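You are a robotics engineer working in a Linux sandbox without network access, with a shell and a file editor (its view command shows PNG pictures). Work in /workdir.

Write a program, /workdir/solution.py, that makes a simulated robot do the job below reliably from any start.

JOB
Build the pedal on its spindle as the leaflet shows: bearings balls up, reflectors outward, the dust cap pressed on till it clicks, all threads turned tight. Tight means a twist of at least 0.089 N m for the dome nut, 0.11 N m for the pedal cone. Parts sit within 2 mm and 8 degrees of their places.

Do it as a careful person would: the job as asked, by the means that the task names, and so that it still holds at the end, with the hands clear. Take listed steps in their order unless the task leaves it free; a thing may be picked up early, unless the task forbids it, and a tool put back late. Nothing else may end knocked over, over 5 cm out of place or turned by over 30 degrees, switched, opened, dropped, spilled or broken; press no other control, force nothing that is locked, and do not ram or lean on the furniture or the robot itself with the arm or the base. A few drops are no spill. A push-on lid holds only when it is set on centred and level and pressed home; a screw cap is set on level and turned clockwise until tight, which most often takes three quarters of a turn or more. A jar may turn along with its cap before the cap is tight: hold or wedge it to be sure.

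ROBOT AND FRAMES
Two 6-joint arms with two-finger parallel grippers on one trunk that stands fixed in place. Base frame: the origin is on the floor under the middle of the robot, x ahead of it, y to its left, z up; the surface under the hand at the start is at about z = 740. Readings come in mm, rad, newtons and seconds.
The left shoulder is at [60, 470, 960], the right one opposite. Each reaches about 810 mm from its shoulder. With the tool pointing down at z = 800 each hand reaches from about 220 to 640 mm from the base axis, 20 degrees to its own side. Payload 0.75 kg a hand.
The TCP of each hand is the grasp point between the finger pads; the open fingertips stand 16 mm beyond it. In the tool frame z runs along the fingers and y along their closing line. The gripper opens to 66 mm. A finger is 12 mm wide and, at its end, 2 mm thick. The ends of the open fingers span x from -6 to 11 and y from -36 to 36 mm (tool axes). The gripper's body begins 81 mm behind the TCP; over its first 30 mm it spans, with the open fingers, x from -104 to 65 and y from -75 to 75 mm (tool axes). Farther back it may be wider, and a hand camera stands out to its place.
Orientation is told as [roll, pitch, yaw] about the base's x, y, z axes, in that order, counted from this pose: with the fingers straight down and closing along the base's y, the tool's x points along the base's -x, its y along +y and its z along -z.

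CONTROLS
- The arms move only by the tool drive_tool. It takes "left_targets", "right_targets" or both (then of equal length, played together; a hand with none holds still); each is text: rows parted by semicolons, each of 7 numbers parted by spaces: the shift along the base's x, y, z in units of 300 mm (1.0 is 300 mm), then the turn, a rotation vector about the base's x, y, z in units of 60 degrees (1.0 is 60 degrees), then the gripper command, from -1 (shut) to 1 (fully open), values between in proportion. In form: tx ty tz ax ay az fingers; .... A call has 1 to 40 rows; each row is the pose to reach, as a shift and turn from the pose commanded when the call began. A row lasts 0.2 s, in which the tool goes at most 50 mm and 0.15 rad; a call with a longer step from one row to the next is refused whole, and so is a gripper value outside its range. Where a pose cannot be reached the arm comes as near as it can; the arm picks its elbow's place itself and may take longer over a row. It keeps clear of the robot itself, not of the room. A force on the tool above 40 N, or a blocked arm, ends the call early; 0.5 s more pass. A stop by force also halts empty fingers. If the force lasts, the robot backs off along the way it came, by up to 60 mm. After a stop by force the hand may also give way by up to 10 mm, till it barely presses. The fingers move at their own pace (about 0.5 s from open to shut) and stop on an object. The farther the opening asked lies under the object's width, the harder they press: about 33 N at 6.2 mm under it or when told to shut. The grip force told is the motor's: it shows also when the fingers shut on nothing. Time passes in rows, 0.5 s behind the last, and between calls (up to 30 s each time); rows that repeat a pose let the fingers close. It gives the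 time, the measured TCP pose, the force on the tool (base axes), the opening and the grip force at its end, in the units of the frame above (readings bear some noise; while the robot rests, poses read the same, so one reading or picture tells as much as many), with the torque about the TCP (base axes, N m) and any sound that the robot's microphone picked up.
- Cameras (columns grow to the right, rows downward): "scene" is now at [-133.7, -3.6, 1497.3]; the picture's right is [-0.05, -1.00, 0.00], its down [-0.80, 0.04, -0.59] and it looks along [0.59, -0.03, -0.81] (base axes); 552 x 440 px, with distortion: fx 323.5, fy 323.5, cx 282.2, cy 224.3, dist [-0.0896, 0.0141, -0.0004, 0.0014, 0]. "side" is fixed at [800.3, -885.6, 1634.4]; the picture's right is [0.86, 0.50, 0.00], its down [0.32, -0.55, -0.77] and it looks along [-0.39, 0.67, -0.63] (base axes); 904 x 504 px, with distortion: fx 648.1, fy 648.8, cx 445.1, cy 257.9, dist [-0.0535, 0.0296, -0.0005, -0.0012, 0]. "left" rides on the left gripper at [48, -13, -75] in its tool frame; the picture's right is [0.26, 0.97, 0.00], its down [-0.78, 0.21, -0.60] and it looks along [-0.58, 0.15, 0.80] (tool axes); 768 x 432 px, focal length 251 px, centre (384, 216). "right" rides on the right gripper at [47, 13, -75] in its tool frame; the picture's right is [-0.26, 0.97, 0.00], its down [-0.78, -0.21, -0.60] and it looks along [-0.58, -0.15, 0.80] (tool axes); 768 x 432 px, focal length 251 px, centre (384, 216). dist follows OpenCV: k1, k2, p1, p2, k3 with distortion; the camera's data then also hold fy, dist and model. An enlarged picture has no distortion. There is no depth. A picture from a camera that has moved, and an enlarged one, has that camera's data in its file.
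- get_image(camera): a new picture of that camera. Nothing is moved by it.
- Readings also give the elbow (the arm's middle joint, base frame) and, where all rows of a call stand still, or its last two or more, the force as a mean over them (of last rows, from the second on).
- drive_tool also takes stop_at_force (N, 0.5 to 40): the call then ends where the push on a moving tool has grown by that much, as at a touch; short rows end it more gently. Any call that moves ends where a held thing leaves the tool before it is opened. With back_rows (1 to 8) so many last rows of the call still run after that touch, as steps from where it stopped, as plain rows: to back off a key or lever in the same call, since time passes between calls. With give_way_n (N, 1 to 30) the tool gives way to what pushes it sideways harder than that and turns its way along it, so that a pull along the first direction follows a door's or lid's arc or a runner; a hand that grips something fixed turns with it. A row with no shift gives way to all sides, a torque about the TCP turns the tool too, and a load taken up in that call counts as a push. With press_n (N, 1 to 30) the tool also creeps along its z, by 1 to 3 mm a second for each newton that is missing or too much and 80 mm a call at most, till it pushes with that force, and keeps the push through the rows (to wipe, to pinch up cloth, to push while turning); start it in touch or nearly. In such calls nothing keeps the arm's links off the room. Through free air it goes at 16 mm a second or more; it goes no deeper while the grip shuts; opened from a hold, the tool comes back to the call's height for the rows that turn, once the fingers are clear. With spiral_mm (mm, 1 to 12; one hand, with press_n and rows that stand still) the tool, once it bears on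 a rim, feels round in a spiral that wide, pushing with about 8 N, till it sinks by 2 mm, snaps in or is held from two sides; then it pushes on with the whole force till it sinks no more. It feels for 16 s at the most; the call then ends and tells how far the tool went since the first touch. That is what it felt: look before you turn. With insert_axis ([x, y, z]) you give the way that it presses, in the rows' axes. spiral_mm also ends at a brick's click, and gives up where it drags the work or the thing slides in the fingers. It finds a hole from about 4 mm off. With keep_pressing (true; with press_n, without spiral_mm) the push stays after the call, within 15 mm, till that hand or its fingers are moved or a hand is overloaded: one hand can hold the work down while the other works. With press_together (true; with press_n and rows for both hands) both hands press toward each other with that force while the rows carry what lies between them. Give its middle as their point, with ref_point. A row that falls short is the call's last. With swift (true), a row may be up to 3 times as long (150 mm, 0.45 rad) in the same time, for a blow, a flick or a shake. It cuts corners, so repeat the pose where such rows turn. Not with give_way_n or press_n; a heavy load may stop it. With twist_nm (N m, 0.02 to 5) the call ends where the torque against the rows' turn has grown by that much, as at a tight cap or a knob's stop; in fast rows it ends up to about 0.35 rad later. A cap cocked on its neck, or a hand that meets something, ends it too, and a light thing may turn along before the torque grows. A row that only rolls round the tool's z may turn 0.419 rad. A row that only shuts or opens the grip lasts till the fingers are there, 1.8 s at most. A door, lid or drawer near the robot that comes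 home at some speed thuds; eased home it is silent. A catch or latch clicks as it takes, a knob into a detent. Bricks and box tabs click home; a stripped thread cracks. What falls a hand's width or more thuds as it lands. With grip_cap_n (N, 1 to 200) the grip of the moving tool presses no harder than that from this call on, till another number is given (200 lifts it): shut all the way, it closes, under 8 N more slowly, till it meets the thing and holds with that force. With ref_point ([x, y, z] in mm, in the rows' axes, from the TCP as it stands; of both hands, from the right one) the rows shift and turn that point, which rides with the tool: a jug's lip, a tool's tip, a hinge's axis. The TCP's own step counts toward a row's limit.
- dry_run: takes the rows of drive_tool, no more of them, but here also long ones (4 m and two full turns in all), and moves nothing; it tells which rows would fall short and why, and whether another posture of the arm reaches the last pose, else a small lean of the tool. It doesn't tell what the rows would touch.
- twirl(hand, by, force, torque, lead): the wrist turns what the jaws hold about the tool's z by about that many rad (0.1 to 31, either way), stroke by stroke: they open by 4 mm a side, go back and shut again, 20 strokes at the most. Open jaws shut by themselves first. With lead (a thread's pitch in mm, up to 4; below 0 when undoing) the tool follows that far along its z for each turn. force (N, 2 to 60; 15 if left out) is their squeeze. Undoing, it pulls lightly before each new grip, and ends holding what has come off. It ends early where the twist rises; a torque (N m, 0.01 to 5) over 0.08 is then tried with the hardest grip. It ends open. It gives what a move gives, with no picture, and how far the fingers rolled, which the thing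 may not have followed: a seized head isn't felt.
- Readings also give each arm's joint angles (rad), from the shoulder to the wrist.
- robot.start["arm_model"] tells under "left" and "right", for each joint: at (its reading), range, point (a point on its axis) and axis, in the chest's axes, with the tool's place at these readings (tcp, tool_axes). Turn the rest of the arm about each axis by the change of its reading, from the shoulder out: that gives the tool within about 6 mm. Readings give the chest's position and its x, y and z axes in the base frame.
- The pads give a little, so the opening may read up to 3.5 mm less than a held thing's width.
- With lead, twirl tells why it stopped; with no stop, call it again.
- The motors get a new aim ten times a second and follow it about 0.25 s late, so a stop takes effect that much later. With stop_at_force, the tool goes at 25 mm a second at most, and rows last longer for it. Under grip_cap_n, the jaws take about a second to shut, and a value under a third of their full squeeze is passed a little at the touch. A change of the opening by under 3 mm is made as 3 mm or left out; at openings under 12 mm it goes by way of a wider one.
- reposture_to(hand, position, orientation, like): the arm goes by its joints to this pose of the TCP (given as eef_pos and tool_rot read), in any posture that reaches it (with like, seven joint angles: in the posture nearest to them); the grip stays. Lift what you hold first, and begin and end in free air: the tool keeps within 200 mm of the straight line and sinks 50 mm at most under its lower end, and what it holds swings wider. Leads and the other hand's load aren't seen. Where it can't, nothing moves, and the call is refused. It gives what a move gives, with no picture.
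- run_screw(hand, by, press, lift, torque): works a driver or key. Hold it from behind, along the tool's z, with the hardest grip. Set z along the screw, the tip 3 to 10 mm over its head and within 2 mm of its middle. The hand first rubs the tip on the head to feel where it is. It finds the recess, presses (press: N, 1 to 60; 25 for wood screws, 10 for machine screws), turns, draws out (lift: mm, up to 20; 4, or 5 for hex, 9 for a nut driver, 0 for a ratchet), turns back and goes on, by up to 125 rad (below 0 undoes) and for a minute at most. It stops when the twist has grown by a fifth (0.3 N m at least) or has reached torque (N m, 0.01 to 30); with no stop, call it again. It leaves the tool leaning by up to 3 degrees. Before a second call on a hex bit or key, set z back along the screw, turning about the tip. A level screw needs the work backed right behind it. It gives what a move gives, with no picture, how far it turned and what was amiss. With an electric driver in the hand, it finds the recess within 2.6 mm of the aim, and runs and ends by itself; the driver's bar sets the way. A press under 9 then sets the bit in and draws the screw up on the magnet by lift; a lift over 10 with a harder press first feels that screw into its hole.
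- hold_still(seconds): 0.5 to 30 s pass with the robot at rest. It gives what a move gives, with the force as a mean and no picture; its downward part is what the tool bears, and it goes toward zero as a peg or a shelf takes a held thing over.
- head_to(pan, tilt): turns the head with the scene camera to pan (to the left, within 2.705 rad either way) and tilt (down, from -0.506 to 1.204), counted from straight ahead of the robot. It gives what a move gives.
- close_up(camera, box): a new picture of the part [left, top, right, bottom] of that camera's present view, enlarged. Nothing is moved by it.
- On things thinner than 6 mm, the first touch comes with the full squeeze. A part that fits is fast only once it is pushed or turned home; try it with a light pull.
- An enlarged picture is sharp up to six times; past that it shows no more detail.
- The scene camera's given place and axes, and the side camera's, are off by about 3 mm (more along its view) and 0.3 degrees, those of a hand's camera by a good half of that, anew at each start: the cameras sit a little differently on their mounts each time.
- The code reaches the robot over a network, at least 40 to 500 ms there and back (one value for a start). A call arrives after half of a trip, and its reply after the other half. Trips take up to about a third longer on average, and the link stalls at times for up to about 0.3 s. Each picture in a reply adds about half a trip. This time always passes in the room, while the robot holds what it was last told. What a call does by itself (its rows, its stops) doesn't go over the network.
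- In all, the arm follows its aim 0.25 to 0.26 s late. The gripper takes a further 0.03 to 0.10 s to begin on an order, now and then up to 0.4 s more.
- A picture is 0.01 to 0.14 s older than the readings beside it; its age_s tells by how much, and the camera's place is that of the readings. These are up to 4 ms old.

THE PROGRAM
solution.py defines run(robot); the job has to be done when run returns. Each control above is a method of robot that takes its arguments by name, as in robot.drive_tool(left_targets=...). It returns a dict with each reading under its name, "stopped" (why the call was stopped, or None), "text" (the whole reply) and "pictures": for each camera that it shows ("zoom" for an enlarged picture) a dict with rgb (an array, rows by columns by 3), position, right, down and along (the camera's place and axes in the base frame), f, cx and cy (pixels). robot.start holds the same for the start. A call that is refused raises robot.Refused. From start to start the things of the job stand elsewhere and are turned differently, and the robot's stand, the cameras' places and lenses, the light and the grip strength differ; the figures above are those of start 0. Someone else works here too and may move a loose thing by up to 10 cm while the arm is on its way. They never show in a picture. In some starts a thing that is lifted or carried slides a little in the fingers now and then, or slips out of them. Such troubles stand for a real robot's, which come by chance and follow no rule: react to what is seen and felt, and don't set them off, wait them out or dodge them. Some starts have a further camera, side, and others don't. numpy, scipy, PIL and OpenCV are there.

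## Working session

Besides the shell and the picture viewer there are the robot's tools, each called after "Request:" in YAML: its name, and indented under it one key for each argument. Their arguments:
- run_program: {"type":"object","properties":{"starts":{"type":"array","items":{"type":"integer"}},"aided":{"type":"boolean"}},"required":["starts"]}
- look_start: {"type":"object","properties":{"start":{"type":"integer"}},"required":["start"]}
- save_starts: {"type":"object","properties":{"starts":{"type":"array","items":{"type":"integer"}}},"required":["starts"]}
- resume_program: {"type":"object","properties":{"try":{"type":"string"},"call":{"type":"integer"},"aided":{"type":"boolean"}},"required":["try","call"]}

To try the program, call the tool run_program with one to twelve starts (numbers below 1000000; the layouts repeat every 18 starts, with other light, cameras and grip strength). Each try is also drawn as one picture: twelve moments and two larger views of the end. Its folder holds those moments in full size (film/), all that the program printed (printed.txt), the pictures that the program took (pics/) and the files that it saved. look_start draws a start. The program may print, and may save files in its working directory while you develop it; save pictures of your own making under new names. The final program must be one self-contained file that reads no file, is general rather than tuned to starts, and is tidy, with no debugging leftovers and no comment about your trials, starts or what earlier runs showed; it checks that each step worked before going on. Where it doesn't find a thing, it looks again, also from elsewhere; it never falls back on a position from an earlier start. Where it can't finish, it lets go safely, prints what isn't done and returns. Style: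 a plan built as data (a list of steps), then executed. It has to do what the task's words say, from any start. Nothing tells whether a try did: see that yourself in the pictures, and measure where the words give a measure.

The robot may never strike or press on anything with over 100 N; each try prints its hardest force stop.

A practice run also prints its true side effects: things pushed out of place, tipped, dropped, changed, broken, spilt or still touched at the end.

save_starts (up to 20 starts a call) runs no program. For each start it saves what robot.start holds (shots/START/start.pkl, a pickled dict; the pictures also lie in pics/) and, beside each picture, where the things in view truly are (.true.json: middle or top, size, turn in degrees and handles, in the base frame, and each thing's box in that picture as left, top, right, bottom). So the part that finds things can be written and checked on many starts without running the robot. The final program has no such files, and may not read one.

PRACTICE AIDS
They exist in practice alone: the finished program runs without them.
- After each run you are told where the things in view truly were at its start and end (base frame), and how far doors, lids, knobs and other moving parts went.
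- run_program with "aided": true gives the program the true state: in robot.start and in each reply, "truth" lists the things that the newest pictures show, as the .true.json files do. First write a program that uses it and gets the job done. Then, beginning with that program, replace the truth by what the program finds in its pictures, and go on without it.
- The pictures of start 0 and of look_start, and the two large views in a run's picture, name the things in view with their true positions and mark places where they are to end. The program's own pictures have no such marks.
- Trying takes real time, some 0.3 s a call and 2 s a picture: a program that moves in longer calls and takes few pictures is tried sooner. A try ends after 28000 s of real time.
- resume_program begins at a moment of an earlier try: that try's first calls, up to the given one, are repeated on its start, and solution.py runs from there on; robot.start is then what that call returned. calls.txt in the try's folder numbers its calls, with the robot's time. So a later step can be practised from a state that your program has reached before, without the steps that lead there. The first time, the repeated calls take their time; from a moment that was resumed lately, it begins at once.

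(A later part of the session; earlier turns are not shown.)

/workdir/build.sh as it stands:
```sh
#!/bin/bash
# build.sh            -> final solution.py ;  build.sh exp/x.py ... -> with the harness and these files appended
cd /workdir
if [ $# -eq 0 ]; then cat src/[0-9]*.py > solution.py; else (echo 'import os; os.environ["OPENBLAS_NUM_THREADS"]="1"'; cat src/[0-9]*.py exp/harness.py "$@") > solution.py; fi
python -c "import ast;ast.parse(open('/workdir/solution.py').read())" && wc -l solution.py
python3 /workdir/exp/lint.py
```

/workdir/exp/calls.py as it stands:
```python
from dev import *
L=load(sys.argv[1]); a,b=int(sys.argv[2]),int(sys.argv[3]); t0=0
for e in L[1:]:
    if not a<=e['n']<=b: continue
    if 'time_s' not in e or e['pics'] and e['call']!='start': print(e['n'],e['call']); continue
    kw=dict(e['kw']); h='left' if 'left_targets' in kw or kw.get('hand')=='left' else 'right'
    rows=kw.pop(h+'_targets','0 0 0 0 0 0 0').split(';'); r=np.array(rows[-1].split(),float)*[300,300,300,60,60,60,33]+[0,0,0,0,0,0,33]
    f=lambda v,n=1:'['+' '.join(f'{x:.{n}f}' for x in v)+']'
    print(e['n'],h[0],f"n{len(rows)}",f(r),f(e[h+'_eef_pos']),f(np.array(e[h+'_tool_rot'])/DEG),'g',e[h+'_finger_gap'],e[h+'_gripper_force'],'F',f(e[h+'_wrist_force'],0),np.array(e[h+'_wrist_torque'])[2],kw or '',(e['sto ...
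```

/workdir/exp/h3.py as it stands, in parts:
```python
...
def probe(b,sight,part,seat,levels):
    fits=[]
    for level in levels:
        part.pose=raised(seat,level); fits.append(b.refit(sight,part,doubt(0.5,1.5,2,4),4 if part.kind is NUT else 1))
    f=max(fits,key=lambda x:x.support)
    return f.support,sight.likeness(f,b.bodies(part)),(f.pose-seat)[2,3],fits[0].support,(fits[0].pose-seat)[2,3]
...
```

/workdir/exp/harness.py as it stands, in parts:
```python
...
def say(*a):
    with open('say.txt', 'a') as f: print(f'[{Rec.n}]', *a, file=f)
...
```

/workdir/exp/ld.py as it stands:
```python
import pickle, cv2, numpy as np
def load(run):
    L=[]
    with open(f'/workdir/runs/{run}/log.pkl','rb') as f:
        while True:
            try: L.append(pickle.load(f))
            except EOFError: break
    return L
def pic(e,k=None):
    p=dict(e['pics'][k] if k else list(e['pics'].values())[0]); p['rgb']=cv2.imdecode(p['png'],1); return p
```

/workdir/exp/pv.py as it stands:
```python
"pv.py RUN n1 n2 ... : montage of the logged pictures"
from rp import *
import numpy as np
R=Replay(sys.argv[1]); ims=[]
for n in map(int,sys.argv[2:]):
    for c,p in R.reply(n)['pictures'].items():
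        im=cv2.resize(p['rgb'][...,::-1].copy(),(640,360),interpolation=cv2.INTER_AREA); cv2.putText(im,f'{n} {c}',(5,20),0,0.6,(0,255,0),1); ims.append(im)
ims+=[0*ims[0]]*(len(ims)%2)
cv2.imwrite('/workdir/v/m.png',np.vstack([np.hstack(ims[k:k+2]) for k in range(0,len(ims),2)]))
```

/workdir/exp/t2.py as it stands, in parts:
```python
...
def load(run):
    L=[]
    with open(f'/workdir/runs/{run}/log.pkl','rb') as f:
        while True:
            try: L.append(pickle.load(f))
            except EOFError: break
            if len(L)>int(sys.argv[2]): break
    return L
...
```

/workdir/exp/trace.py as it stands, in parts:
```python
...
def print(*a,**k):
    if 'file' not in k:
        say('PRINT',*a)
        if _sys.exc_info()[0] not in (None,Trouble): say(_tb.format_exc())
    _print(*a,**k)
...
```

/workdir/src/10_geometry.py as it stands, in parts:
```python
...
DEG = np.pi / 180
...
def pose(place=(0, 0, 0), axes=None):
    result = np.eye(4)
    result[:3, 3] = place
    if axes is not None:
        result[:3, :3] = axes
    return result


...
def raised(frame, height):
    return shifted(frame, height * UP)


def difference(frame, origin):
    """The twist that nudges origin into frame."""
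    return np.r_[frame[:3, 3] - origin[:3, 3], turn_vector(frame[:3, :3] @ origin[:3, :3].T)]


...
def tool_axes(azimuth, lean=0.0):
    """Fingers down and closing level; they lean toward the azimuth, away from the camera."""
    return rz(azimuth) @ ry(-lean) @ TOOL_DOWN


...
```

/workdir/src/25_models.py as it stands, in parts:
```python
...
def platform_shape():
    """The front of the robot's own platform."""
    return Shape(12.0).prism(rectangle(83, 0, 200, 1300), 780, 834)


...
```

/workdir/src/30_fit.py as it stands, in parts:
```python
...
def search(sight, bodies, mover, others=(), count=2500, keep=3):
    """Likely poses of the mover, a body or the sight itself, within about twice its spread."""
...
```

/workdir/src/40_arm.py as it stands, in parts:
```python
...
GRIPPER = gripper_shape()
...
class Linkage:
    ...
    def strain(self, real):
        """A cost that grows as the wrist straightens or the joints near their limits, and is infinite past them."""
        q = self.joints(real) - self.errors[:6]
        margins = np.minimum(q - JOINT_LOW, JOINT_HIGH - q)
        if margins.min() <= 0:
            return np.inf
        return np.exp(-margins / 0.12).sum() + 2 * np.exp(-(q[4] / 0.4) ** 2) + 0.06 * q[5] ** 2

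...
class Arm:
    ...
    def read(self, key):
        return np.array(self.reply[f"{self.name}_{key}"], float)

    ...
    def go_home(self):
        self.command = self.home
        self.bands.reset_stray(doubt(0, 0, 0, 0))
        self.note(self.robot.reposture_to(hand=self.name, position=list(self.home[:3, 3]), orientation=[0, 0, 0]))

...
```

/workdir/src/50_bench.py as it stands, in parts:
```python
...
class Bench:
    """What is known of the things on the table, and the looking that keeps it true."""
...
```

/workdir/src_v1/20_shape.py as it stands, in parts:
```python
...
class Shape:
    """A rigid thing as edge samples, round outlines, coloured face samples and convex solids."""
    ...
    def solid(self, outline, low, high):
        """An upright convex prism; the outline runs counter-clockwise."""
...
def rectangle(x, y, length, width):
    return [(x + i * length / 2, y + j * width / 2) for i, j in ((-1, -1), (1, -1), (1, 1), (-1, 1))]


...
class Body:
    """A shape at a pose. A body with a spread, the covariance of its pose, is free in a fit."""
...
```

```bash
cd /workdir && sed -n '1,/^@dataclass/p' src/25_models.py | grep -n -A14 "def platform_shape\|def gripper_shape\|def reflector_shape\|def small_mat_shape"; grep -h "PLAN reflector.*final=False" -A40 runs/04[134]_*/say.txt | grep "PLAN reflector.*False\|PUT\|TROUBLE" | cut -c1-150
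```

```text
28:def small_mat_shape():
29-    pegs = [(-92, -3, 2.5, 5), (-42, -3, 2.5, 5), (80, -3, 3.6, 5.5), (-60, 57, 11, 3.7)]
30-    shape = mat_shape(pegs, [(45, 55, 10, 19, 12), (93, 55, 10, 19, 12)])
31-    for x, y, radius in ((-92, -62, 8), (-35, -62, 8), (20, -3, 8), (25, -62, 5), (80, -62, 5)):
32-        shape.drum(x, y, 0, 8, radius).drum(x, y, 8, 11, radius / 2)
33-    return shape.ring_patch(-92, -62, 11.3, 9, BLUE, count=30)
34-
35-
36-def large_mat_shape():
37-    pegs = [(28, -45, 2.6, 15.5), (92, -45, 2.6, 15.5), (40, 55, 4.5, 15.5)]
38-    shape = mat_shape(pegs, [(-62, 55, 80, 25.5, 10)]).solid(rectangle(-66, -45, 80, 25.5), 0, 10)
39-    return shape.ring_patch(-86, -45, 13, 6, PALE).ring_patch(-46, -45, 13, 6, PALE)
40-
41-
42:def platform_shape():
43-    """The front of the robot's own platform."""
44-    return Shape(12.0).prism(rectangle(83, 0, 200, 1300), 780, 834)
45-
46-
47-def leaflet_shape(width=408.0, length=303.0, lean=30.0):
48-    """A board that leans back toward +x from the middle of its foot."""
49-    corners = np.array([(0, y, z + length / 2) for y, z in rectangle(0, 0, width, length)]) @ ry(lean * DEG).T
50-    shape, front = Shape(10.0).hull(np.vstack([corners, corners * (1, 1.07, 1) + (4, 0, 0)])), ry(lean * DEG) @ (-1, 0, 0)
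51-    for a, b in zip(corners, np.roll(corners, 1, 0)):
52-        shape.line(a, b, front, front)
53-    return shape.coat(PALE, 200)
54-
55-
56-def jig_shape(length=130.0, width=96.0, height=21.8, label=(-39.0, 62.5, 11.3), cradle=(32.0, 12.0, 40.2), bed=42.0, lip=(3.6, 46.7),
--
122:def reflector_shape(thickness=3.85, width=12.7, height=60.0):
123-    shape, across = Shape(2.0).prism(rectangle(0, 0, thickness, width), 0, height, 0, (2.5, 0.4, 2)).coat(AMBER), range(-4, 5, 2)
124-    return shape.patch([(0, y, 0) for y in across], -UP, GLOSS).patch([(0, y, height) for y in across], UP, GLOSS)
125-
126-
127-def strip_shape(straight, radius, thickness, hole):
128-    """The round-ended strip of both end plates."""
129-    shape = Shape(2.5)
130-    for z, slopes, up in ((0, (-90, 0), -UP), (thickness, (0, 90), UP)):
131-        for side in (-1, 1):
132-            shape.line((-straight, side * radius, z), (straight, side * radius, z), (0, side, 0), up, weight=1 if z else 0.3)
133-            shape.circle(side * straight, 0, z, radius, slopes, 1 if z else 0.3, (-90 * side, -90 * side + 180))
134-        shape.circle(0, 0, z, hole, (slopes[0] + slopes[1],) * 2, 1.5)
135-    ends = [[side * straight, 0] + radius * heading(a - side * np.pi / 2)[:2] for side in (1, -1) for a in np.linspace(0, np.pi, 7)]
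136-    return shape.solid(ends, 0, thickness).coat(STEEL)
--
174:def gripper_shape():
175-    """The gripper without its fingers, in the tool's axes: rail, housing, camera, wrist and palm."""
176-    shape = Shape(10.0)
177-    for x0, x1, width, low, high in ((-38, 38, 150, -111, -81), (-106, 0, 52, -165, -81), (36, 66, 50, -100, -71), (-30, 30, 74, -230, -111), (-22, 22, 44, -81, -77)):
178-        shape.solid(rectangle((x0 + x1) / 2, 0, x1 - x0, width), low, high)
179-    return shape
180-
181-
182-@dataclass(eq=False)
[662] PLAN reflector: right w12.7 pitch5 pick lean5 az93 put lean5 az90 at [260 50 740] final=False cost 2.5 cpu 1.2
[691]   PUT [259 50 739] tilt 1 TRUE [-88 -96 30] tilt 2 yaw 108
[1053] PLAN reflector: right w12.7 pitch5 pick lean5 az97 put lean5 az90 at [260 50 740] final=False cost 2.5 cpu 1.2
[1056] TROUBLE the reflector is not where it was
[1089] TROUBLE the reflector is not where it was
[1116] PLAN reflector: right w12.7 pitch5 pick lean5 az97 put lean5 az90 at [260 50 740] final=False cost 2.5 cpu 1.2
[1119] PLAN reflector: right w12.7 pitch5 pick lean4 az98 put lean5 az90 at [260 50 740] final=False cost 2.5 cpu 1.3
[1122] TROUBLE the reflector is not where it was
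[1154] TROUBLE the reflector is not where it was
[424] PLAN reflector: right w12.7 pitch0 pick lean0 az87 put lean0 az90 at [260 0 740] final=False cost 2.3 cpu 2.2
[450]   PUT [259 -2 740] tilt 0 TRUE [-159 -80 30] tilt 0 yaw 121
[494] PLAN reflector: right w12.7 pitch0 pick lean0 az85 put lean0 az90 at [260 -40 740] final=False cost 2.8 cpu 2.3
[523]   PUT [259 -42 740] tilt 0 TRUE [-159 -120 30] tilt 0 yaw 121
[494] PLAN reflector: right w12.7 pitch5 pick lean5 az93 put lean5 az90 at [260 50 740] final=False cost 2.5 cpu 2.3
[525]   PUT [259 52 740] tilt 0 TRUE [-87 -90 30] tilt 0 yaw 109
[638] PLAN reflector: left w8.0 pitch0 pick lean0 az-30 put lean0 az-30 at [406 117 791] final=False cost -31.7 cpu 0.1
[641] TROUBLE no way to take the reflector was found
[647] TROUBLE no way to take the reflector was found
[647] TROUBLE the reflector cannot be reached
[470] PLAN reflector: right w3.85 pitch15 pick lean15 az10 put lean15 az60 at [360 0 740] final=False cost 5.9 cpu 2.0
[502]   PUT [363 3 740] tilt 1 TRUE [-57 -89 30] tilt 0 yaw -9
[544] PLAN reflector: right w3.85 pitch15 pick lean15 az10 put lean15 az60 at [360 0 740] final=False cost 5.4 cpu 2.1
[570]   PUT [360 0 740] tilt 1 TRUE [-61 -92 30] tilt 0 yaw -9
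[426] PLAN reflector: right w3.85 pitch20 pick lean20 az10 put lean20 az30 at [360 20 740] final=False cost 6.2 cpu 1.8
[454]   PUT [358 21 741] tilt 0 TRUE [-94 -88 30] tilt 0 yaw -38
[513] PLAN reflector: right w3.85 pitch15 pick lean15 az11 put lean15 az30 at [360 20 740] final=False cost 5.3 cpu 2.0
[539]   PUT [360 19 740] tilt 0 TRUE [-91 -89 30] tilt 0 yaw -38
[396] PLAN reflector: right w12.7 pitch0 pick lean0 az86 put lean0 az90 at [260 0 740] final=False cost 2.3 cpu 2.6
[422]   PUT [260 -0 740] tilt 1 TRUE [-154 -80 30] tilt 0 yaw 122
[474] PLAN reflector: right w12.7 pitch0 pick lean0 az86 put lean0 az90 at [260 -40 740] final=False cost 2.8 cpu 2.3
[498]   PUT [260 -40 740] tilt 0 TRUE [-154 -120 30] tilt 0 yaw 122
[438] PLAN reflector: right w12.7 pitch5 pick lean5 az94 put lean5 az90 at [260 50 740] final=False cost 2.5 cpu 2.3
[466] TROUBLE the reflector is not where it was
[477] PLAN reflector: right w12.7 pitch90 pick lean0 az88 put lean0 az118 at [344 -116 751] final=False cost 6.2 cpu 4.2
[488] TROUBLE right hand out of reach, approached as far as the arm can
[500] PLAN reflector: right w12.7 pitch90 pick lean0 az88 put lean0 az118 at [344 -116 751] final=False cost 6.2 cpu 4.2
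[508] TROUBLE right hand out of reach, approached as far as the arm can
[524] PLAN reflector: right w12.7 pitch90 pick lean0 az88 put lean0 az118 at [344 -117 751] final=False cost 6.2 cpu 4.1
[535] TROUBLE right hand out of reach, approached as far as the arm can
[547] PLAN reflector: right w12.7 pitch90 pick lean0 az88 put lean0 az118 at [344 -117 751] final=False cost 6.2 cpu 4.0
[555] TROUBLE right hand out of reach, approached as far as the arm can
[567] PLAN reflector: right w12.7 pitch90 pick lean0 az88 put lean0 az118 at [344 -117 751] final=False cost 6.2 cpu 4.1
[575] TROUBLE right hand out of reach, approached as far as the arm can
[591] PLAN reflector: right w12.7 pitch90 pick lean0 az88 put lean0 az118 at [344 -117 751] final=False cost 6.2 cpu 4.3
[604] TROUBLE right hand out of reach, approached as far as the arm can
```

```bash
cd /workdir/exp && python3 calls.py 044_start123 456 465 | cut -c1-200; python3 pv.py 044_start123 459 460 465 466
```

```text
456 r n8 [2.3 1.5 41.7 0.8 -1.1 -0.1 9.2] [438.9 -175.1 844.8] [0.1 -5.6 97.1] g 12.2 17.7 F [0 -0 -9] -0.05  
457 close_up
458 r n17 [-186.2 221.5 -35.7 -1.7 1.2 -5.5 9.2] [258.8 47.6 831.1] [-0.8 -5.0 91.2] g 12.2 17.3 F [2 2 5] -0.01  
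459 get_image
460 close_up
461 r n1 [4.6 0.9 -12.4 0.5 -0.0 -0.5 9.2] [261.4 49.0 818.5] [-1.0 -5.4 91.1] g 12.2 17.6 F [1 3 4] 0.01  
462 r n5 [0.2 0.9 -8.7 -0.5 0.5 -0.4 9.2] [261.2 46.9 806.4] [-0.5 -4.4 90.7] g 12.2 16.9 F [-6 -13 4] 0.03  
463 r n2 [-0.3 0.2 10.3 0.8 -0.5 0.2 20.7] [261.2 46.8 807.7] [-0.4 -4.2 90.7] g 21.2 0.0 F [-5 -12 -2] -0.02  
464 r n9 [-0.5 -5.2 80.5 1.1 -0.4 -0.0 20.7] [259.5 42.1 871.1] [-0.3 -4.1 90.9] g 21.2 0.1 F [0 1 -8] -0.02  
465 get_image
```

View /workdir/v/m.png

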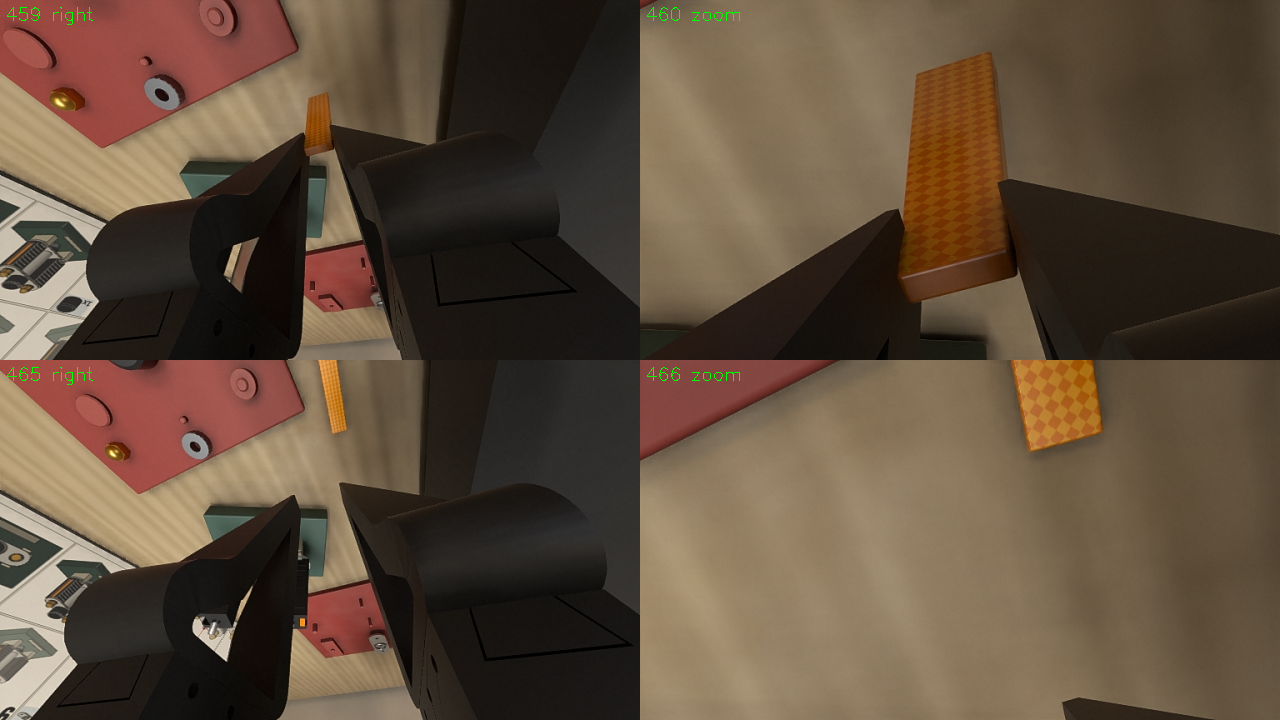

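```bash
cd /workdir && cat > exp/e14.py <<'E'

def run(robot):
    import re
    bench=Bench(robot); rng=np.random.default_rng(0); out=[]
    plat=bench.furniture[0]
    for arm in bench.arms: arm.go_home()
    arm=bench.arms[1]
    def gap(h):
        b=Body(GRIPPER,h); return min(plat.gap(b.cloud).min(), plat.gap(b.corners).min(), b.gap(plat.cloud).min())
    for k in range(140):
        az=rng.uniform(-np.pi,np.pi); lean=rng.choice([0,0,0.3,0.6,-0.3]); y=rng.uniform(-300,50); z=rng.uniform(757,800)
        hs=[pose((x,y,z),tool_axes(az,lean)) for x in np.arange(380,170,-2.0)]
        if k%2:
            x=rng.uniform(215,275); hs=[pose((x,y,z),tool_axes(az,lean)) for z in np.arange(900,700,-2.0)]
        g=np.array([gap(h) for h in hs])
        if g.min()>0: continue
        i=int(np.argmax(g<0)); hs=hs[max(0,i-25):i+8]; g=g[max(0,i-25):i+8]
        if not all(arm.linkage.strain(h)<np.inf for h in hs): continue
        rows=[[*difference(f,arm.command)/np.repeat([300,60*DEG],3),-0.3] for f in [raised(hs[0],120)]+hs]
        try: r=robot.dry_run(right_targets='; '.join(' '.join(f'{v:.5f}' for v in row) for row in rows))
        except robot.Refused as e: say('refused',e); continue
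        out.append((k,az,lean,hs,g,r['text']))
    _pickle.dump(out,open('probe.pkl','wb'))
E
./build.sh exp/e14.py
```

```text
2714 solution.py
```

Request:
run_program:
  starts: [0]
  aided: true

```text
start 0: the program ran to its end; ended at 17 s after 70 calls; force stops 0; side effects: none; picture: runs/045_start0/film.png
truly, at the start (base frame, mm): pedal spindle middle [371.0, -68.0, 805.0], turned -86.0 degrees; blue seal middle [313.0, -188.0, 758.0], turned -95.0 degrees; pedal bearing middle [308.0, -245.0, 760.0], turned -95.0 degrees; studded end plate middle [484.0, 87.0, 789.0], turned -7.0 degrees; pedal barrel middle [431.0, 136.0, 782.0], turned 151.0 degrees; rubber tread block middle [378.0, 132.0, 782.0], turned 58.0 degrees; amber reflector middle [418.0, -334.0, 779.0], turned -95.0 degrees; rubber tread block middle [484.0, 163.0, 782.0], turned -27.0 degrees; amber reflector middle [413.0, -382.0, 779.0], turned -95.0 degrees; outer end plate middle [379.0, 280.0, 762.0], turned -99.0 degrees; pedal washer middle [303.0, -305.0, 759.0], turned -95.0 degrees; pedal washer middle [298.0, -359.0, 759.0], turned -95.0 degrees; pedal bearing middle [362.0, -305.0, 760.0], turned -95.0 degrees; dome nut middle [369.0, -272.0, 756.0], turned -50.0 degrees; dome nut middle [376.0, -228.0, 756.0], turned -180.0 degrees; pedal cone middle [358.0, -175.0, 753.0], turned 104.0 degrees
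truly, at the end (base frame, mm): pedal spindle middle [371.0, -68.0, 805.0], turned -86.0 degrees; blue seal middle [313.0, -188.0, 758.0], turned -95.0 degrees; pedal bearing middle [308.0, -245.0, 760.0], turned -95.0 degrees; studded end plate middle [484.0, 87.0, 789.0], turned -7.0 degrees; pedal barrel middle [431.0, 136.0, 782.0], turned 151.0 degrees; rubber tread block middle [378.0, 132.0, 782.0], turned 58.0 degrees; amber reflector middle [418.0, -334.0, 779.0], turned -95.0 degrees; rubber tread block middle [484.0, 163.0, 782.0], turned -27.0 degrees; amber reflector middle [413.0, -382.0, 779.0], turned -95.0 degrees; outer end plate middle [379.0, 280.0, 762.0], turned -99.0 degrees; pedal washer middle [303.0, -305.0, 759.0], turned -95.0 degrees; pedal washer middle [298.0, -359.0, 759.0], turned -95.0 degrees; pedal bearing middle [362.0, -305.0, 760.0], turned -95.0 degrees; dome nut middle [369.0, -272.0, 756.0], turned -50.0 degrees; dome nut middle [376.0, -228.0, 756.0], turned -180.0 degrees; pedal cone middle [358.0, -175.0, 753.0], turned 104.0 degrees
```

```bash
cd /workdir && python3 - <<'E'
import pickle,re,numpy as np
o=pickle.load(open('runs/045_start0/probe.pkl','rb'))
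print(o[0][-1][:500])
res=[]
for k,az,lean,hs,g,t in o:
    m=re.search(r'rows? (\d+)',t)
    i=int(m.group(1))-2 if m else None
    res.append((round(np.degrees(az)),lean,'z' if k%2 else 'x',None if i is None else (round(float(g[max(i,0)]),0),i,np.round(hs[max(i,0)][:3,3]).astype(int).tolist())))
for r in sorted(res,key=lambda r:r[0]): print(*r)
E
```

```text
every row is in reach
-178 0.0 z (45.0, -1, [250, -30, 802])
-176 0.3 z (44.0, -1, [254, -50, 776])
-170 0.3 z (43.0, -1, [254, -257, 778])
-165 0.3 z (36.0, -1, [217, -44, 790])
-165 0.0 z (45.0, -1, [225, -232, 802])
-151 -0.3 z (48.0, -1, [231, 6, 836])
-140 0.3 z (27.0, -1, [252, -81, 776])
-96 0.0 z None
-87 0.3 z (25.0, 1, [229, -215, 814])
-73 0.3 x None
-70 0.6 x None
-66 0.3 z None
-65 0.6 x None
-50 0.6 x None
-49 0.6 z None
-39 0.0 z None
-38 0.0 z (39.0, 5, [224, 47, 802])
-34 0.6 z (-5.0, 27, [250, -231, 808])
-33 0.3 z None
-31 0.3 z None
-24 0.3 z (12.0, 18, [234, -33, 798])
-22 0.6 z (5.0, 22, [226, -29, 818])
-21 0.3 x None
-18 -0.3 x (4.0, 9, [204, -219, 759])
-13 0.3 z (-14.0, 31, [257, -200, 772])
-9 0.0 z None
-5 0.6 z (-7.0, 28, [236, 11, 806])
0 0.3 x (-9.0, 30, [260, -238, 774])
1 0.3 x (-8.0, 31, [258, 20, 777])
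2 0.6 z (-1.0, 25, [220, -15, 812])
10 -0.3 z None
11 0.0 z None
16 0.3 x None
16 0.3 z (-4.0, 26, [238, -86, 782])
19 0.6 z (5.0, 22, [224, -92, 818])
22 0.0 z None
23 0.0 x None
25 -0.3 x (5.0, 9, [210, -163, 760])
25 0.0 z (-11.0, 30, [239, 15, 752])
28 0.0 z (37.0, 6, [219, -89, 800])
42 0.6 x (-10.0, 31, [260, 49, 799])
49 0.3 z (15.0, 15, [238, -63, 804])
64 0.0 z (5.0, 22, [249, -171, 758])
67 0.0 z (29.0, 5, [238, -72, 792])
89 -0.3 z (0.0, 24, [239, -270, 768])
104 0.0 x (9.0, 3, [242, -233, 762])
108 0.0 z (39.0, 0, [229, -187, 802])
111 0.0 z (31.0, 7, [240, -104, 788])
113 0.0 z None
113 -0.3 z None
116 0.0 z (39.0, 0, [232, -161, 802])
117 -0.3 z None
119 0.3 z (32.0, 3, [227, -209, 806])
129 -0.3 z (28.0, 8, [226, -288, 820])
130 -0.3 z (-16.0, 32, [255, -213, 772])
130 0.0 z (-15.0, 32, [249, -205, 738])
133 0.6 x (5.0, 21, [214, -126, 764])
133 0.3 z None
136 -0.3 z (32.0, 8, [224, -280, 820])
142 0.0 z (-15.0, 32, [253, -283, 738])
143 -0.3 z (-14.0, 31, [258, -96, 774])
143 0.3 z None
150 0.3 z None
154 0.0 z (41.0, 2, [219, -277, 798])
160 0.6 z None
171 -0.3 x (-11.0, 30, [302, -142, 774])
178 -0.3 z (-16.0, 32, [240, -27, 772])
179 -0.3 z (-16.0, 32, [239, -177, 772])
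```

```bash
cd /workdir && python3 - <<'E'
import pickle,re,numpy as np
o=pickle.load(open('runs/045_start0/probe.pkl','rb'))
for k,az,lean,hs,g,t in sorted(o,key=lambda r:r[1]):
    m=re.search(r'rows? (\d+)',t)
    if m and g[max(0,int(m.group(1))-2)]>8: print(round(np.degrees(az)),lean,np.round(hs[0][:3,3]),np.round(hs[-1][:3,3]),np.round(hs[0][:3,2],2),t[:330].replace("the arm would meet the robot's body",'BODY').replace('\n','|'))
E
```

```text
-178 0.0 [250. -30. 802.] [250. -30. 738.] [ 0.  0. -1.] right hand would fall short: row 1, 2, 3, 4, 5, 6, 7, 8, 9, 10, 11, 12, 13, 14, 15, 16, 17, 18, 19, 20, 21, 22, 23, 24, 25, 26, 27, 28, 29, 30, 31, 32, 33, 34 (row 1: joint 6 at its end (1 is at the shoulder); short by 148.0 mm and 0.995 rad; no clear posture reaches the last pose from here; it does with the tool turned by [-0.1
-176 0.3 [254. -50. 776.] [254. -50. 712.] [-0.29 -0.02 -0.96] right hand would fall short: row 1, 2, 3, 4, 5, 6, 7, 8, 9, 10, 11, 12, 13, 14, 15, 16, 17, 18, 19, 20, 21, 22, 23, 24, 25, 26, 27, 28, 29, 30, 31, 32, 33, 34 (row 1: joint 6 at its end (1 is at the shoulder); short by 127.0 mm and 0.873 rad; another posture of the arm reaches the last pose)
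-170 0.3 [ 254. -257.  778.] [ 254. -257.  714.] [-0.29 -0.05 -0.96] right hand would fall short: row 1, 2, 3, 4, 5, 6, 7, 8, 9, 10, 11, 12, 13, 14, 15, 16, 17, 18, 19, 20, 21, 22, 23, 24, 25, 26, 27, 28, 29, 30, 31, 32, 33, 34 (row 1: joint 6 at its end (1 is at the shoulder); short by 47.0 mm and 0.524 rad; another posture of the arm reaches the last pose)
-165 0.3 [217. -44. 790.] [217. -44. 726.] [-0.29 -0.07 -0.96] right hand would fall short: row 1, 2, 3, 4, 5, 6, 7, 8, 9, 10, 11, 12, 13, 14, 15, 16, 17, 18, 19, 20, 21, 22, 23, 24, 25, 26, 27, 28, 29, 30, 31, 32, 33, 34 (row 1: joint 6 at its end (1 is at the shoulder); short by 124.0 mm and 0.785 rad; another posture of the arm reaches the last pose)
-165 0.0 [ 225. -232.  802.] [ 225. -232.  738.] [ 0.  0. -1.] right hand would fall short: row 1, 2, 3, 4, 5, 6, 7, 8, 9, 10, 11, 12, 13, 14, 15, 16, 17, 18, 19, 20, 21, 22, 23, 24, 25, 26, 27, 28, 29, 30, 31, 32, 33, 34 (row 1: joint 6 at its end (1 is at the shoulder); short by 59.0 mm and 0.611 rad; no clear posture reaches the last pose from here; it does with the tool turned by [-0.22
-151 -0.3 [231.   6. 836.] [231.   6. 772.] [ 0.26  0.14 -0.96] right hand would fall short: row 1, 2, 3, 4, 5, 6, 7, 8, 9, 10, 11, 12, 13, 14, 15, 16, 17, 18, 19, 20, 21, 22, 23, 24, 25, 26, 27, 28, 29, 30, 31, 32, 33, 34 (row 1: joint 6 at its end (1 is at the shoulder); short by 130.0 mm and 0.698 rad; no clear posture reaches the last pose from here; it does with the tool turned by [-0.2
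-140 0.3 [252. -81. 776.] [252. -81. 712.] [-0.23 -0.19 -0.96] right hand would fall short: row 1, 2, 3, 4, 5, 6, 7, 8, 9, 10, 11, 12, 13, 14, 15, 16, 17, 18, 19, 20, 21, 22, 23, 24, 25, 26, 27, 28, 29, 30, 31, 32, 33, 34 (row 1: joint 6 at its end (1 is at the shoulder); short by 65.0 mm and 0.384 rad; another posture of the arm reaches the last pose)
-87 0.3 [ 229. -215.  816.] [ 229. -215.  752.] [ 0.02 -0.3  -0.96] right hand would fall short: row 3, 4, 5, 6, 7, 8, 9, 10, 11, 12, 13, 14, 15, 16, 17, 18, 19, 20, 21, 22, 23, 24, 25, 26, 27, 28, 29, 30, 31, 32, 33, 34 (row 3: BODY; short by 4.0 mm and 0.0 rad; no clear posture reaches the last pose from here; it does with the tool turned by [-0.035, 0.506, -0.15
-38 0.0 [224.  47. 812.] [224.  47. 748.] [ 0.  0. -1.] right hand would fall short: row 7, 8, 9, 10, 11, 12, 13, 14, 15, 16, 17, 18, 19, 20, 21, 22, 23, 24, 25, 26, 27, 28, 29, 30, 31, 32, 33, 34 (row 7: BODY; short by 5.0 mm and 0.0 rad; no clear posture reaches the last pose from here; it does with the tool turned by [0.332, 0.419, 0.0] rad about the
-24 0.3 [234. -33. 834.] [234. -33. 770.] [ 0.27 -0.12 -0.96] right hand would fall short: row 20, 21, 22, 23, 24, 25, 26, 27, 28, 29, 30, 31, 32, 33, 34 (row 20: BODY; short by 4.0 mm and 0.0 rad; no clear posture reaches the last pose from here; it does with the tool turned by [-0.087, 0.244, -0.052] rad about the base axes)
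28 0.0 [219. -89. 812.] [219. -89. 748.] [ 0.  0. -1.] right hand would fall short: row 8, 9, 10, 11, 12, 13, 14, 15, 16, 17, 18, 19, 20, 21, 22, 23, 24, 25, 26, 27, 28, 29, 30, 31, 32, 33, 34 (row 8: BODY; short by 4.0 mm and 0.0 rad; no clear posture reaches the last pose from here; it does with the tool turned by [-0.122, 0.227, 0.0] rad about the b
49 0.3 [238. -63. 834.] [238. -63. 770.] [ 0.19  0.22 -0.96] right hand would fall short: row 17, 18, 19, 20, 21, 22, 23, 24, 25, 26, 27, 28, 29, 30, 31, 32, 33, 34 (row 17: BODY; short by 4.0 mm and 0.0 rad; no clear posture reaches the last pose from here; it does with the tool turned by [-0.017, 0.262, 0.052] rad about the base axes)
67 0.0 [238. -72. 802.] [238. -72. 738.] [ 0.  0. -1.] right hand would fall short: row 7, 8, 9, 10, 11, 12, 13, 14, 15, 16, 17, 18, 19, 20, 21, 22, 23, 24, 25, 26, 27, 28, 29, 30, 31, 32, 33, 34 (row 7: BODY; short by 4.0 mm and 0.0 rad; no clear posture reaches the last pose from here; it does with the tool turned by [-0.105, 0.244, 0.0] rad about th
104 0.0 [ 248. -233.  762.] [ 184. -233.  762.] [ 0.  0. -1.] right hand would fall short: row 5, 6, 7, 8, 9, 10, 11, 12, 13, 14, 15, 16, 17, 18, 19, 20, 21, 22, 23, 24, 25, 26, 27, 28, 29, 30, 31, 32, 33, 34 (row 5: BODY; short by 3.0 mm and 0.0 rad; no clear posture reaches the last pose from here)
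108 0.0 [ 229. -187.  802.] [ 229. -187.  738.] [ 0.  0. -1.] right hand would fall short: row 2, 3, 4, 5, 6, 7, 8, 9, 10, 11, 12, 13, 14, 15, 16, 17, 18, 19, 20, 21, 22, 23, 24, 25, 26, 27, 28, 29, 30, 31, 32, 33, 34 (row 2: BODY; short by 15.0 mm and 0.0 rad; no clear posture reaches the last pose from here; it does with the tool turned by [-0.157, 0.506, 0
111 0.0 [ 240. -104.  802.] [ 240. -104.  738.] [ 0.  0. -1.] right hand would fall short: row 9, 10, 11, 12, 13, 14, 15, 16, 17, 18, 19, 20, 21, 22, 23, 24, 25, 26, 27, 28, 29, 30, 31, 32, 33, 34 (row 9: BODY; short by 4.0 mm and 0.0 rad; no clear posture reaches the last pose from here; it does with the tool turned by [-0.087, 0.244, 0.0] rad about the base
116 0.0 [ 232. -161.  802.] [ 232. -161.  738.] [ 0.  0. -1.] right hand would fall short: row 2, 3, 4, 5, 6, 7, 8, 9, 10, 11, 12, 13, 14, 15, 16, 17, 18, 19, 20, 21, 22, 23, 24, 25, 26, 27, 28, 29, 30, 31, 32, 33, 34 (row 2: BODY; short by 10.0 mm and 0.0 rad; no clear posture reaches the last pose from here; it does with the tool turned by [-0.227, 0.471, 0
119 0.3 [ 227. -209.  812.] [ 227. -209.  748.] [-0.14  0.26 -0.96] right hand would fall short: row 5, 6, 7, 8, 9, 10, 11, 12, 13, 14, 15, 16, 17, 18, 19, 20, 21, 22, 23, 24, 25, 26, 27, 28, 29, 30, 31, 32, 33, 34 (row 5: BODY; short by 5.0 mm and 0.0 rad; no clear posture reaches the last pose from here; it does with the tool turned by [-0.122, 0.227, 0.07] rad a
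129 -0.3 [ 226. -288.  836.] [ 226. -288.  772.] [ 0.18 -0.23 -0.96] right hand would fall short: row 10, 11, 12, 13, 14, 15, 16, 17, 18, 19, 20, 21, 22, 23, 24, 25, 26, 27, 28, 29, 30, 31, 32, 33, 34 (row 10: BODY; short by 4.0 mm and 0.0 rad; no clear posture reaches the last pose from here; it does with the tool turned by [0.07, 0.506, -0.105] rad about the base 
136 -0.3 [ 224. -280.  836.] [ 224. -280.  772.] [ 0.21 -0.21 -0.96] right hand would fall short: row 10, 11, 12, 13, 14, 15, 16, 17, 18, 19, 20, 21, 22, 23, 24, 25, 26, 27, 28, 29, 30, 31, 32, 33, 34 (row 10: BODY; short by 3.0 mm and 0.0 rad; no clear posture reaches the last pose from here; it does with the tool turned by [0.0, 0.506, -0.105] rad about the base a
154 0.0 [ 219. -277.  802.] [ 219. -277.  738.] [ 0.  0. -1.] right hand would fall short: row 4, 5, 6, 7, 8, 9, 10, 11, 12, 13, 14, 15, 16, 17, 18, 19, 20, 21, 22, 23, 24, 25, 26, 27, 28, 29, 30, 31, 32, 33, 34 (row 4: BODY; short by 3.0 mm and 0.0 rad; no clear posture reaches the last pose from here; it does with the tool turned by [-0.087, 0.244, 0.0] rad
```

```bash
cd /workdir/exp && cat > q1.py <<'E'
from dev import *
import re
o=pickle.load(open('../runs/045_start0/probe.pkl','rb'))
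plat=Body(platform_shape(),pose())
def gap(h,p):
    b=Body(GRIPPER,h); return min(p.gap(b.corners).min(), b.gap(p.cloud).min())
D=[]
for k,az,lean,hs,g,t in o:
    m=re.search(r'rows? (\d+)',t)
    if m and 'joint' in t[:400] and "robot's body" not in t: continue
    i=int(m.group(1))-2 if m else 99
    for j,h in enumerate(hs):
        if h[2,3]>750: D.append((h,j>=i-2,g[j]))
print(len(D),sum(d[1] for d in D))
for xg in (150,155,160,165,170,175):
  for zg in (870,890,910):
    G=Body(Shape(12.0).solid(rectangle(xg-50,0,100,1300),834,zg),pose())
    ok=np.array([min(d[2],gap(d[0],G))>=3 for d in D]); bad=np.array([d[1] for d in D])
    print(xg,zg,'false ok',(ok&bad).sum(),'false reject',(~ok&~bad).sum(),'of',(~bad).sum())
E
python3 q1.py
```

```text
1827 533
150 870 false ok 123 false reject 396 of 1294
150 890 false ok 89 false reject 500 of 1294
150 910 false ok 89 false reject 530 of 1294
155 870 false ok 65 false reject 445 of 1294
155 890 false ok 22 false reject 565 of 1294
155 910 false ok 19 false reject 587 of 1294
160 870 false ok 58 false reject 470 of 1294
160 890 false ok 15 false reject 610 of 1294
160 910 false ok 12 false reject 651 of 1294
165 870 false ok 48 false reject 540 of 1294
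165 890 false ok 5 false reject 707 of 1294
165 910 false ok 2 false reject 750 of 1294
170 870 false ok 45 false reject 610 of 1294
170 890 false ok 3 false reject 785 of 1294
170 910 false ok 0 false reject 805 of 1294
175 870 false ok 45 false reject 713 of 1294
175 890 false ok 3 false reject 927 of 1294
175 910 false ok 0 false reject 954 of 1294
```

```bash
cd /workdir && grep -n -B22 -A14 "TROUBLE" runs/044_start108/say.txt | cut -c1-170; grep -h "stop\|Stop" runs/044_*/say.txt | cut -c1-150 | sed 's/^\[[0-9]*\]//' | sed 's/[0-9.]\+/#/g' | sort | uniq -c
```

```text
320-[305]   glide [0.1 0.1 1.1 -0.1 -0.1 -0.1] F [3 -5 6] 17.1 push 2 z 123.5
321-[306]   glide [-0.3 0.1 1.3 0.1 0.1 -0.0] F [2 -5 6] 17.1 push 2 z 111.2
322-[307]   glide [-0.2 -0.4 2.6 0.0 0.0 -0.0] F [3 -5 4] 17.1 push 2 z 97.6
323-[308]   glide [-0.2 -0.0 -0.7 0.2 0.2 -0.0] F [3 -5 10] 17.3 push 2 z 95.6
324-[309]   fingers 25.9 -> 26.1 0.1N [0.1 0.0 -0.2 0.0 0.0 -0.0]
325-[310]   glide [-0.4 0.5 -2.0 0.3 0.3 0.1] F [-1 2 -8] 26.1
326-[312]  look jig 0.79 [0.2 0.3 0.9 -0.0 0.0 0.1]
327-[312]   refit barrel 0.82 [0.2 0.2 0.8 -0.0 0.1 0.0]
328-[312]   SEATED inf from 0 barrel 0.91 [0.0 0.0 0.0 0.0 0.0 0.0] TRUE [1 0 78] tilt 0 yaw -149
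329-[313]   glide [-0.3 -0.3 -0.4 0.0 -0.0 -0.1] F [-12 22 -1] 26.1
330-[315]  look jig 0.80 [-0.2 0.0 -0.2 0.1 0.1 0.1]
331-[315]   settle 0 [-0.1 -0.3 -0.1 -0.1 -0.1 -0.1]
332-[316]   fingers 13.0 -> 13.1 0.0N [0.3 -0.4 0.2 -0.0 -0.1 -0.0]
333-[317]   glide [-0.3 0.7 -0.9 0.2 -0.1 -0.2] F [4 -6 8] 13.1 push 0 z 111.4
334-[318]   glide [-0.2 0.5 -0.9 0.1 0.1 -0.1] F [10 -20 10] 13.1 push 8 z 111.3
335-[318]   NOTE pushed [-0.2 0.5 0.1 0.1 0.1 -0.1] [10 -20 10]
336-[319]   glide [-0.9 1.1 -4.5 0.6 0.2 0.1] F [6 -13 -3] 33.1
337-[320]   glide [-0.1 0.4 -0.9 0.1 -0.1 -0.0] F [-2 1 -8] 33.1
338-[322]  look jig 0.81 [-0.4 0.1 0.3 -0.0 -0.0 0.0]
339-[322]   refit barrel 0.77 [0.2 0.1 1.2 -0.1 0.2 0.0]
340-[322]   refit barrel 0.77 [0.1 0.2 -1.4 -0.1 0.1 0.0]
341-[322]   SEATED inf from 3 barrel 0.91 [0.0 0.0 0.0 0.0 0.0 0.0] TRUE [1 0 78] tilt 0 yaw -150
342:[322] TROUBLE the barrel is not in its seat
343-[322] PRINT fit the barrel: the barrel is not in its seat
344-[322] RECOVER 1 TRUE [1 0 78] tilt 0 yaw -150
345-[323]   fingers 33.0 -> 33.1 0.0N [0.1 -0.2 0.2 -0.1 -0.0 -0.0]
346-[324]   travel [300 480 1010] miss [-0 1 -1 -0 -0 -0] cpu 0.0
347-[325]   bands [-0.3 -4.2 0.8 -0.7 2.1 0.9 0.2 3.1 1.9 -1.9 -0.8 0.6]
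348-[328] TRACK [0 0 0] [0 0 0] [0 0 0] jig at [303 -5] -85 [([301.0, -17.0], -85.0)] [0.51, 0.56, 0.62]
349-[329]   bands [-0.3 -4.2 0.8 -0.7 2.1 0.9 0.2 3.1 1.9 -1.9 -0.8 0.6]
350-[330]   travel [304 -8 962] miss [0 -0 1 0 0 0] cpu 0.0
351-[332]  look jig 0.90 [-0.2 -0.2 -0.3 -0.0 -0.1 0.1]
352-[332]   refit barrel 0.79 [0.3 0.2 -1.1 0.4 0.3 0.0]
353-[332]   refit barrel 0.79 [0.2 0.2 -2.1 -0.2 -0.2 -0.0]
354-[332]   refit barrel 0.78 [0.1 0.3 -3.4 -0.4 -0.3 0.0]
355-[332]   refit barrel 0.77 [0.1 0.4 -5.7 -0.0 -0.2 -0.0]
356-[332]   refit barrel 0.75 [-0.0 0.6 -7.2 -0.1 -0.3 -0.0]
      5    ! drive_tool stopped in row # (left hand): the force on the tool passed its limit at # N (the readings are from after the stop); the commanded
      7    ! drive_tool stopped in row # (left hand): the held thing left the tool; the commanded pose is now the measured one
     14    ! drive_tool stopped in row # (left hand): the torque grew by the amount asked; the commanded pose is now the measured one
      3    ! drive_tool stopped in row # (right hand): the force on the tool passed its limit at # N (the readings are from after the stop); the command
      2    ! drive_tool stopped in row # (right hand): the force on the tool passed its limit at # N (the readings are from after the stop); the commande
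      9    ! drive_tool stopped in row # (right hand): the held thing left the tool; the commanded pose is now the measured one
     56    ! drive_tool stopped in row # (right hand): the torque grew by the amount asked; the commanded pose is now the measured one
      2    roll # q# # tw # # stopped in row # (right hand): the torque grew by the amount asked; the commanded pose is now the measured o
      2    roll # q# # tw # # stopped in row # (right hand): the torque grew by the amount asked; the commanded pose is now the measured on
      1    roll # q# # tw # # stopped in row # (right hand): the torque grew by the amount asked; the commanded pose is now the measured one
      1    roll # q# # tw -# # stopped in row # (left hand): the held thing left the tool; the commanded pose is now the measured one
      2    roll # q# # tw -# # stopped in row # (right hand): the held thing left the tool; the commanded pose is now the measured one
      6    roll # q# # tw -# # stopped in row # (right hand): the torque grew by the amount asked; the commanded pose is now the measured 
      1    roll # q# # tw -# # stopped in row # (right hand): the torque grew by the amount asked; the commanded pose is now the measured o
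      1    roll # q# # tw -# # stopped in row # (right hand): the torque grew by the amount asked; the commanded pose is now the measured on
      1    roll # q# -# tw # # stopped in row # (left hand): the torque grew by the amount asked; the commanded pose is now the measured on
      1    roll # q# -# tw # # stopped in row # (right hand): the torque grew by the amount asked; the commanded pose is now the measured 
      1    roll # q# -# tw # # stopped in row # (right hand): the torque grew by the amount asked; the commanded pose is now the measured o
      3    roll # q# -# tw # # stopped in row # (right hand): the torque grew by the amount asked; the commanded pose is now the measured on
      2    roll # q# -# tw -# # stopped in row # (left hand): the torque grew by the amount asked; the commanded pose is now the measured 
      8    roll # q# -# tw -# # stopped in row # (left hand): the torque grew by the amount asked; the commanded pose is now the measured o
      3    roll # q# -# tw -# # stopped in row # (left hand): the torque grew by the amount asked; the commanded pose is now the measured on
      2    roll # q# -# tw -# # stopped in row # (right hand): the torque grew by the amount asked; the commanded pose is now the measured
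     24    roll # q# -# tw -# # stopped in row # (right hand): the torque grew by the amount asked; the commanded pose is now the measured 
     12    roll # q# -# tw -# # stopped in row # (right hand): the torque grew by the amount asked; the commanded pose is now the measured o
```

```bash
cd /workdir && python3 - <<'E'
import re,glob
for d in sorted(glob.glob('runs/044_*')):
    t=open(d+'/say.txt').read()
    n=[int(x) for x in re.findall(r'\[(\d+)\] =====',t)]+[int(re.findall(r'^\[(\d+)\]',t,re.M)[-1])]
    print(d[-3:],' '.join(f'{b-a:4d}' for a,b in zip(n,n[1:])))
E
grep -n -B12 -A8 "TROUBLE the jig" runs/044_start110/say.txt | cut -c1-200
```

```text
108   13   25   74   67   69   89   35   56   36   44   63   39   31  176  197   49   98   41
109   14  114   66   73   72   50   46   45   80   57   52   38   50  183  197   58  202   44
110   16   78   61   96   95   63   44   37   53   38   47   63   40  219  168   58  377   51
111   12   42   80   56   72   56   44   48   51   36   41   40   44  150  250   45  150   53
112   14   48   62   64   54   90   44   48   42   45   43   49   46  165  256   48  154   50
113   16   26   92   82   72   51   47   40   87   74   51   31   37  205  214   79  178   61
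115   14   62   65   76   82   71   55   50   37   44   73   33   37  156  285   71  152   57
117   19   51   77   73   79   88   38   53   37   57   40   40   45  170  248   49  162   50
119   14    1   61   73   62   76   64   45   78   75   84   43   50  250  315   52  159   53
121   13   85   77  105   70   56   45   43   39   57   64   45   70  171  186   53  326   46
123   16    1   74   73  100   42   44   50   38  170
124   14   26   72   82   82   67   47   48   45   44  113   36   36  142  160   51  162   43
37-[28]   fingers 12.2 -> 21.2 30.9N [0.1 -0.1 -0.2 -0.1 -0.1 0.1]
38-[29]   glide [-8.3 8.1 0.8 0.3 0.5 0.9] F [29 6 -5] 21.6 push -4 z 25.5
39-[30]   glide [-6.9 6.1 0.9 0.1 0.2 0.8] F [26 6 -6] 21.6 push -4 z 25.5
40-[31]   fingers 29.2 -> 29.6 0.0N [-3.4 1.9 -0.0 -0.0 0.2 0.1]
41-[32]   glide [0.3 0.0 -0.6 -0.2 -0.1 -0.1] F [11 10 -7] 29.6
42-[33]   travel [300 -480 1010] miss [3 1 0 0 -0 0] cpu 0.0
43-[34]   bands [-0.3 -10.7 5.4 -0.5 0.8 -0.7 -0.4 -0.4 4.2 -1.0 -1.3 -0.3]
44-[37] TRACK [1 7 -0] [0 0 0] [0 0 0] jig at [438 -29] 68 [([439.0, -28.0], 68.0)] [0.65, 0.61, 0.6]
45-[37] PLAN jig: left w21.2 pitch30 pick lean30 az-112 put lean30 az-112 at [318 -9 740] final=False cost 0.7 cpu 0.0
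46-[38]   bands [0.0 0.0 0.0 0.0 0.0 0.0 0.0 0.0 0.0 0.0 0.0 0.0]
47-[39]   travel [450 2 839] miss [-3 0 -4 0 0 -0] cpu 0.0
48-[40]   inhand mount 0.92 [-0.7 1.5 1.7 0.0 0.0 -0.0] at [46.0 -11.7 -74.2]
49:[41] TROUBLE the jig is not where it was
50-[41] PRINT bring the jig within reach: the jig is not where it was
51-[42]   fingers 41.2 -> 40.8 0.2N [0.3 -0.1 1.1 -0.1 -0.2 0.1]
52-[43]   travel [300 480 1010] miss [3 1 3 -0 -0 0] cpu 0.0
53-[44]   bands [-1.5 -5.5 -0.3 -0.2 0.5 -0.1 0.5 0.1 0.1 0.7 -0.5 0.0]
54-[50] TRACK [-51 41 2] [0 0 0] [0 0 0] jig at [387 12] 70 [([387.0, 13.0], 71.0)] [0.29, 0.63, 0.65, 0.53, 0.62, 0.59]
55-[50] PLAN jig: left w21.2 pitch30 pick lean30 az-110 put lean30 az-110 at [317 -8 740] final=False cost 0.5 cpu 0.0
56-[51]   bands [-1.5 -5.5 -0.3 -0.2 0.5 -0.1 0.5 0.1 0.1 0.7 -0.5 0.0]
57-[52]   travel [398 43 839] miss [1 -2 2 -0 0 0] cpu 0.0
```

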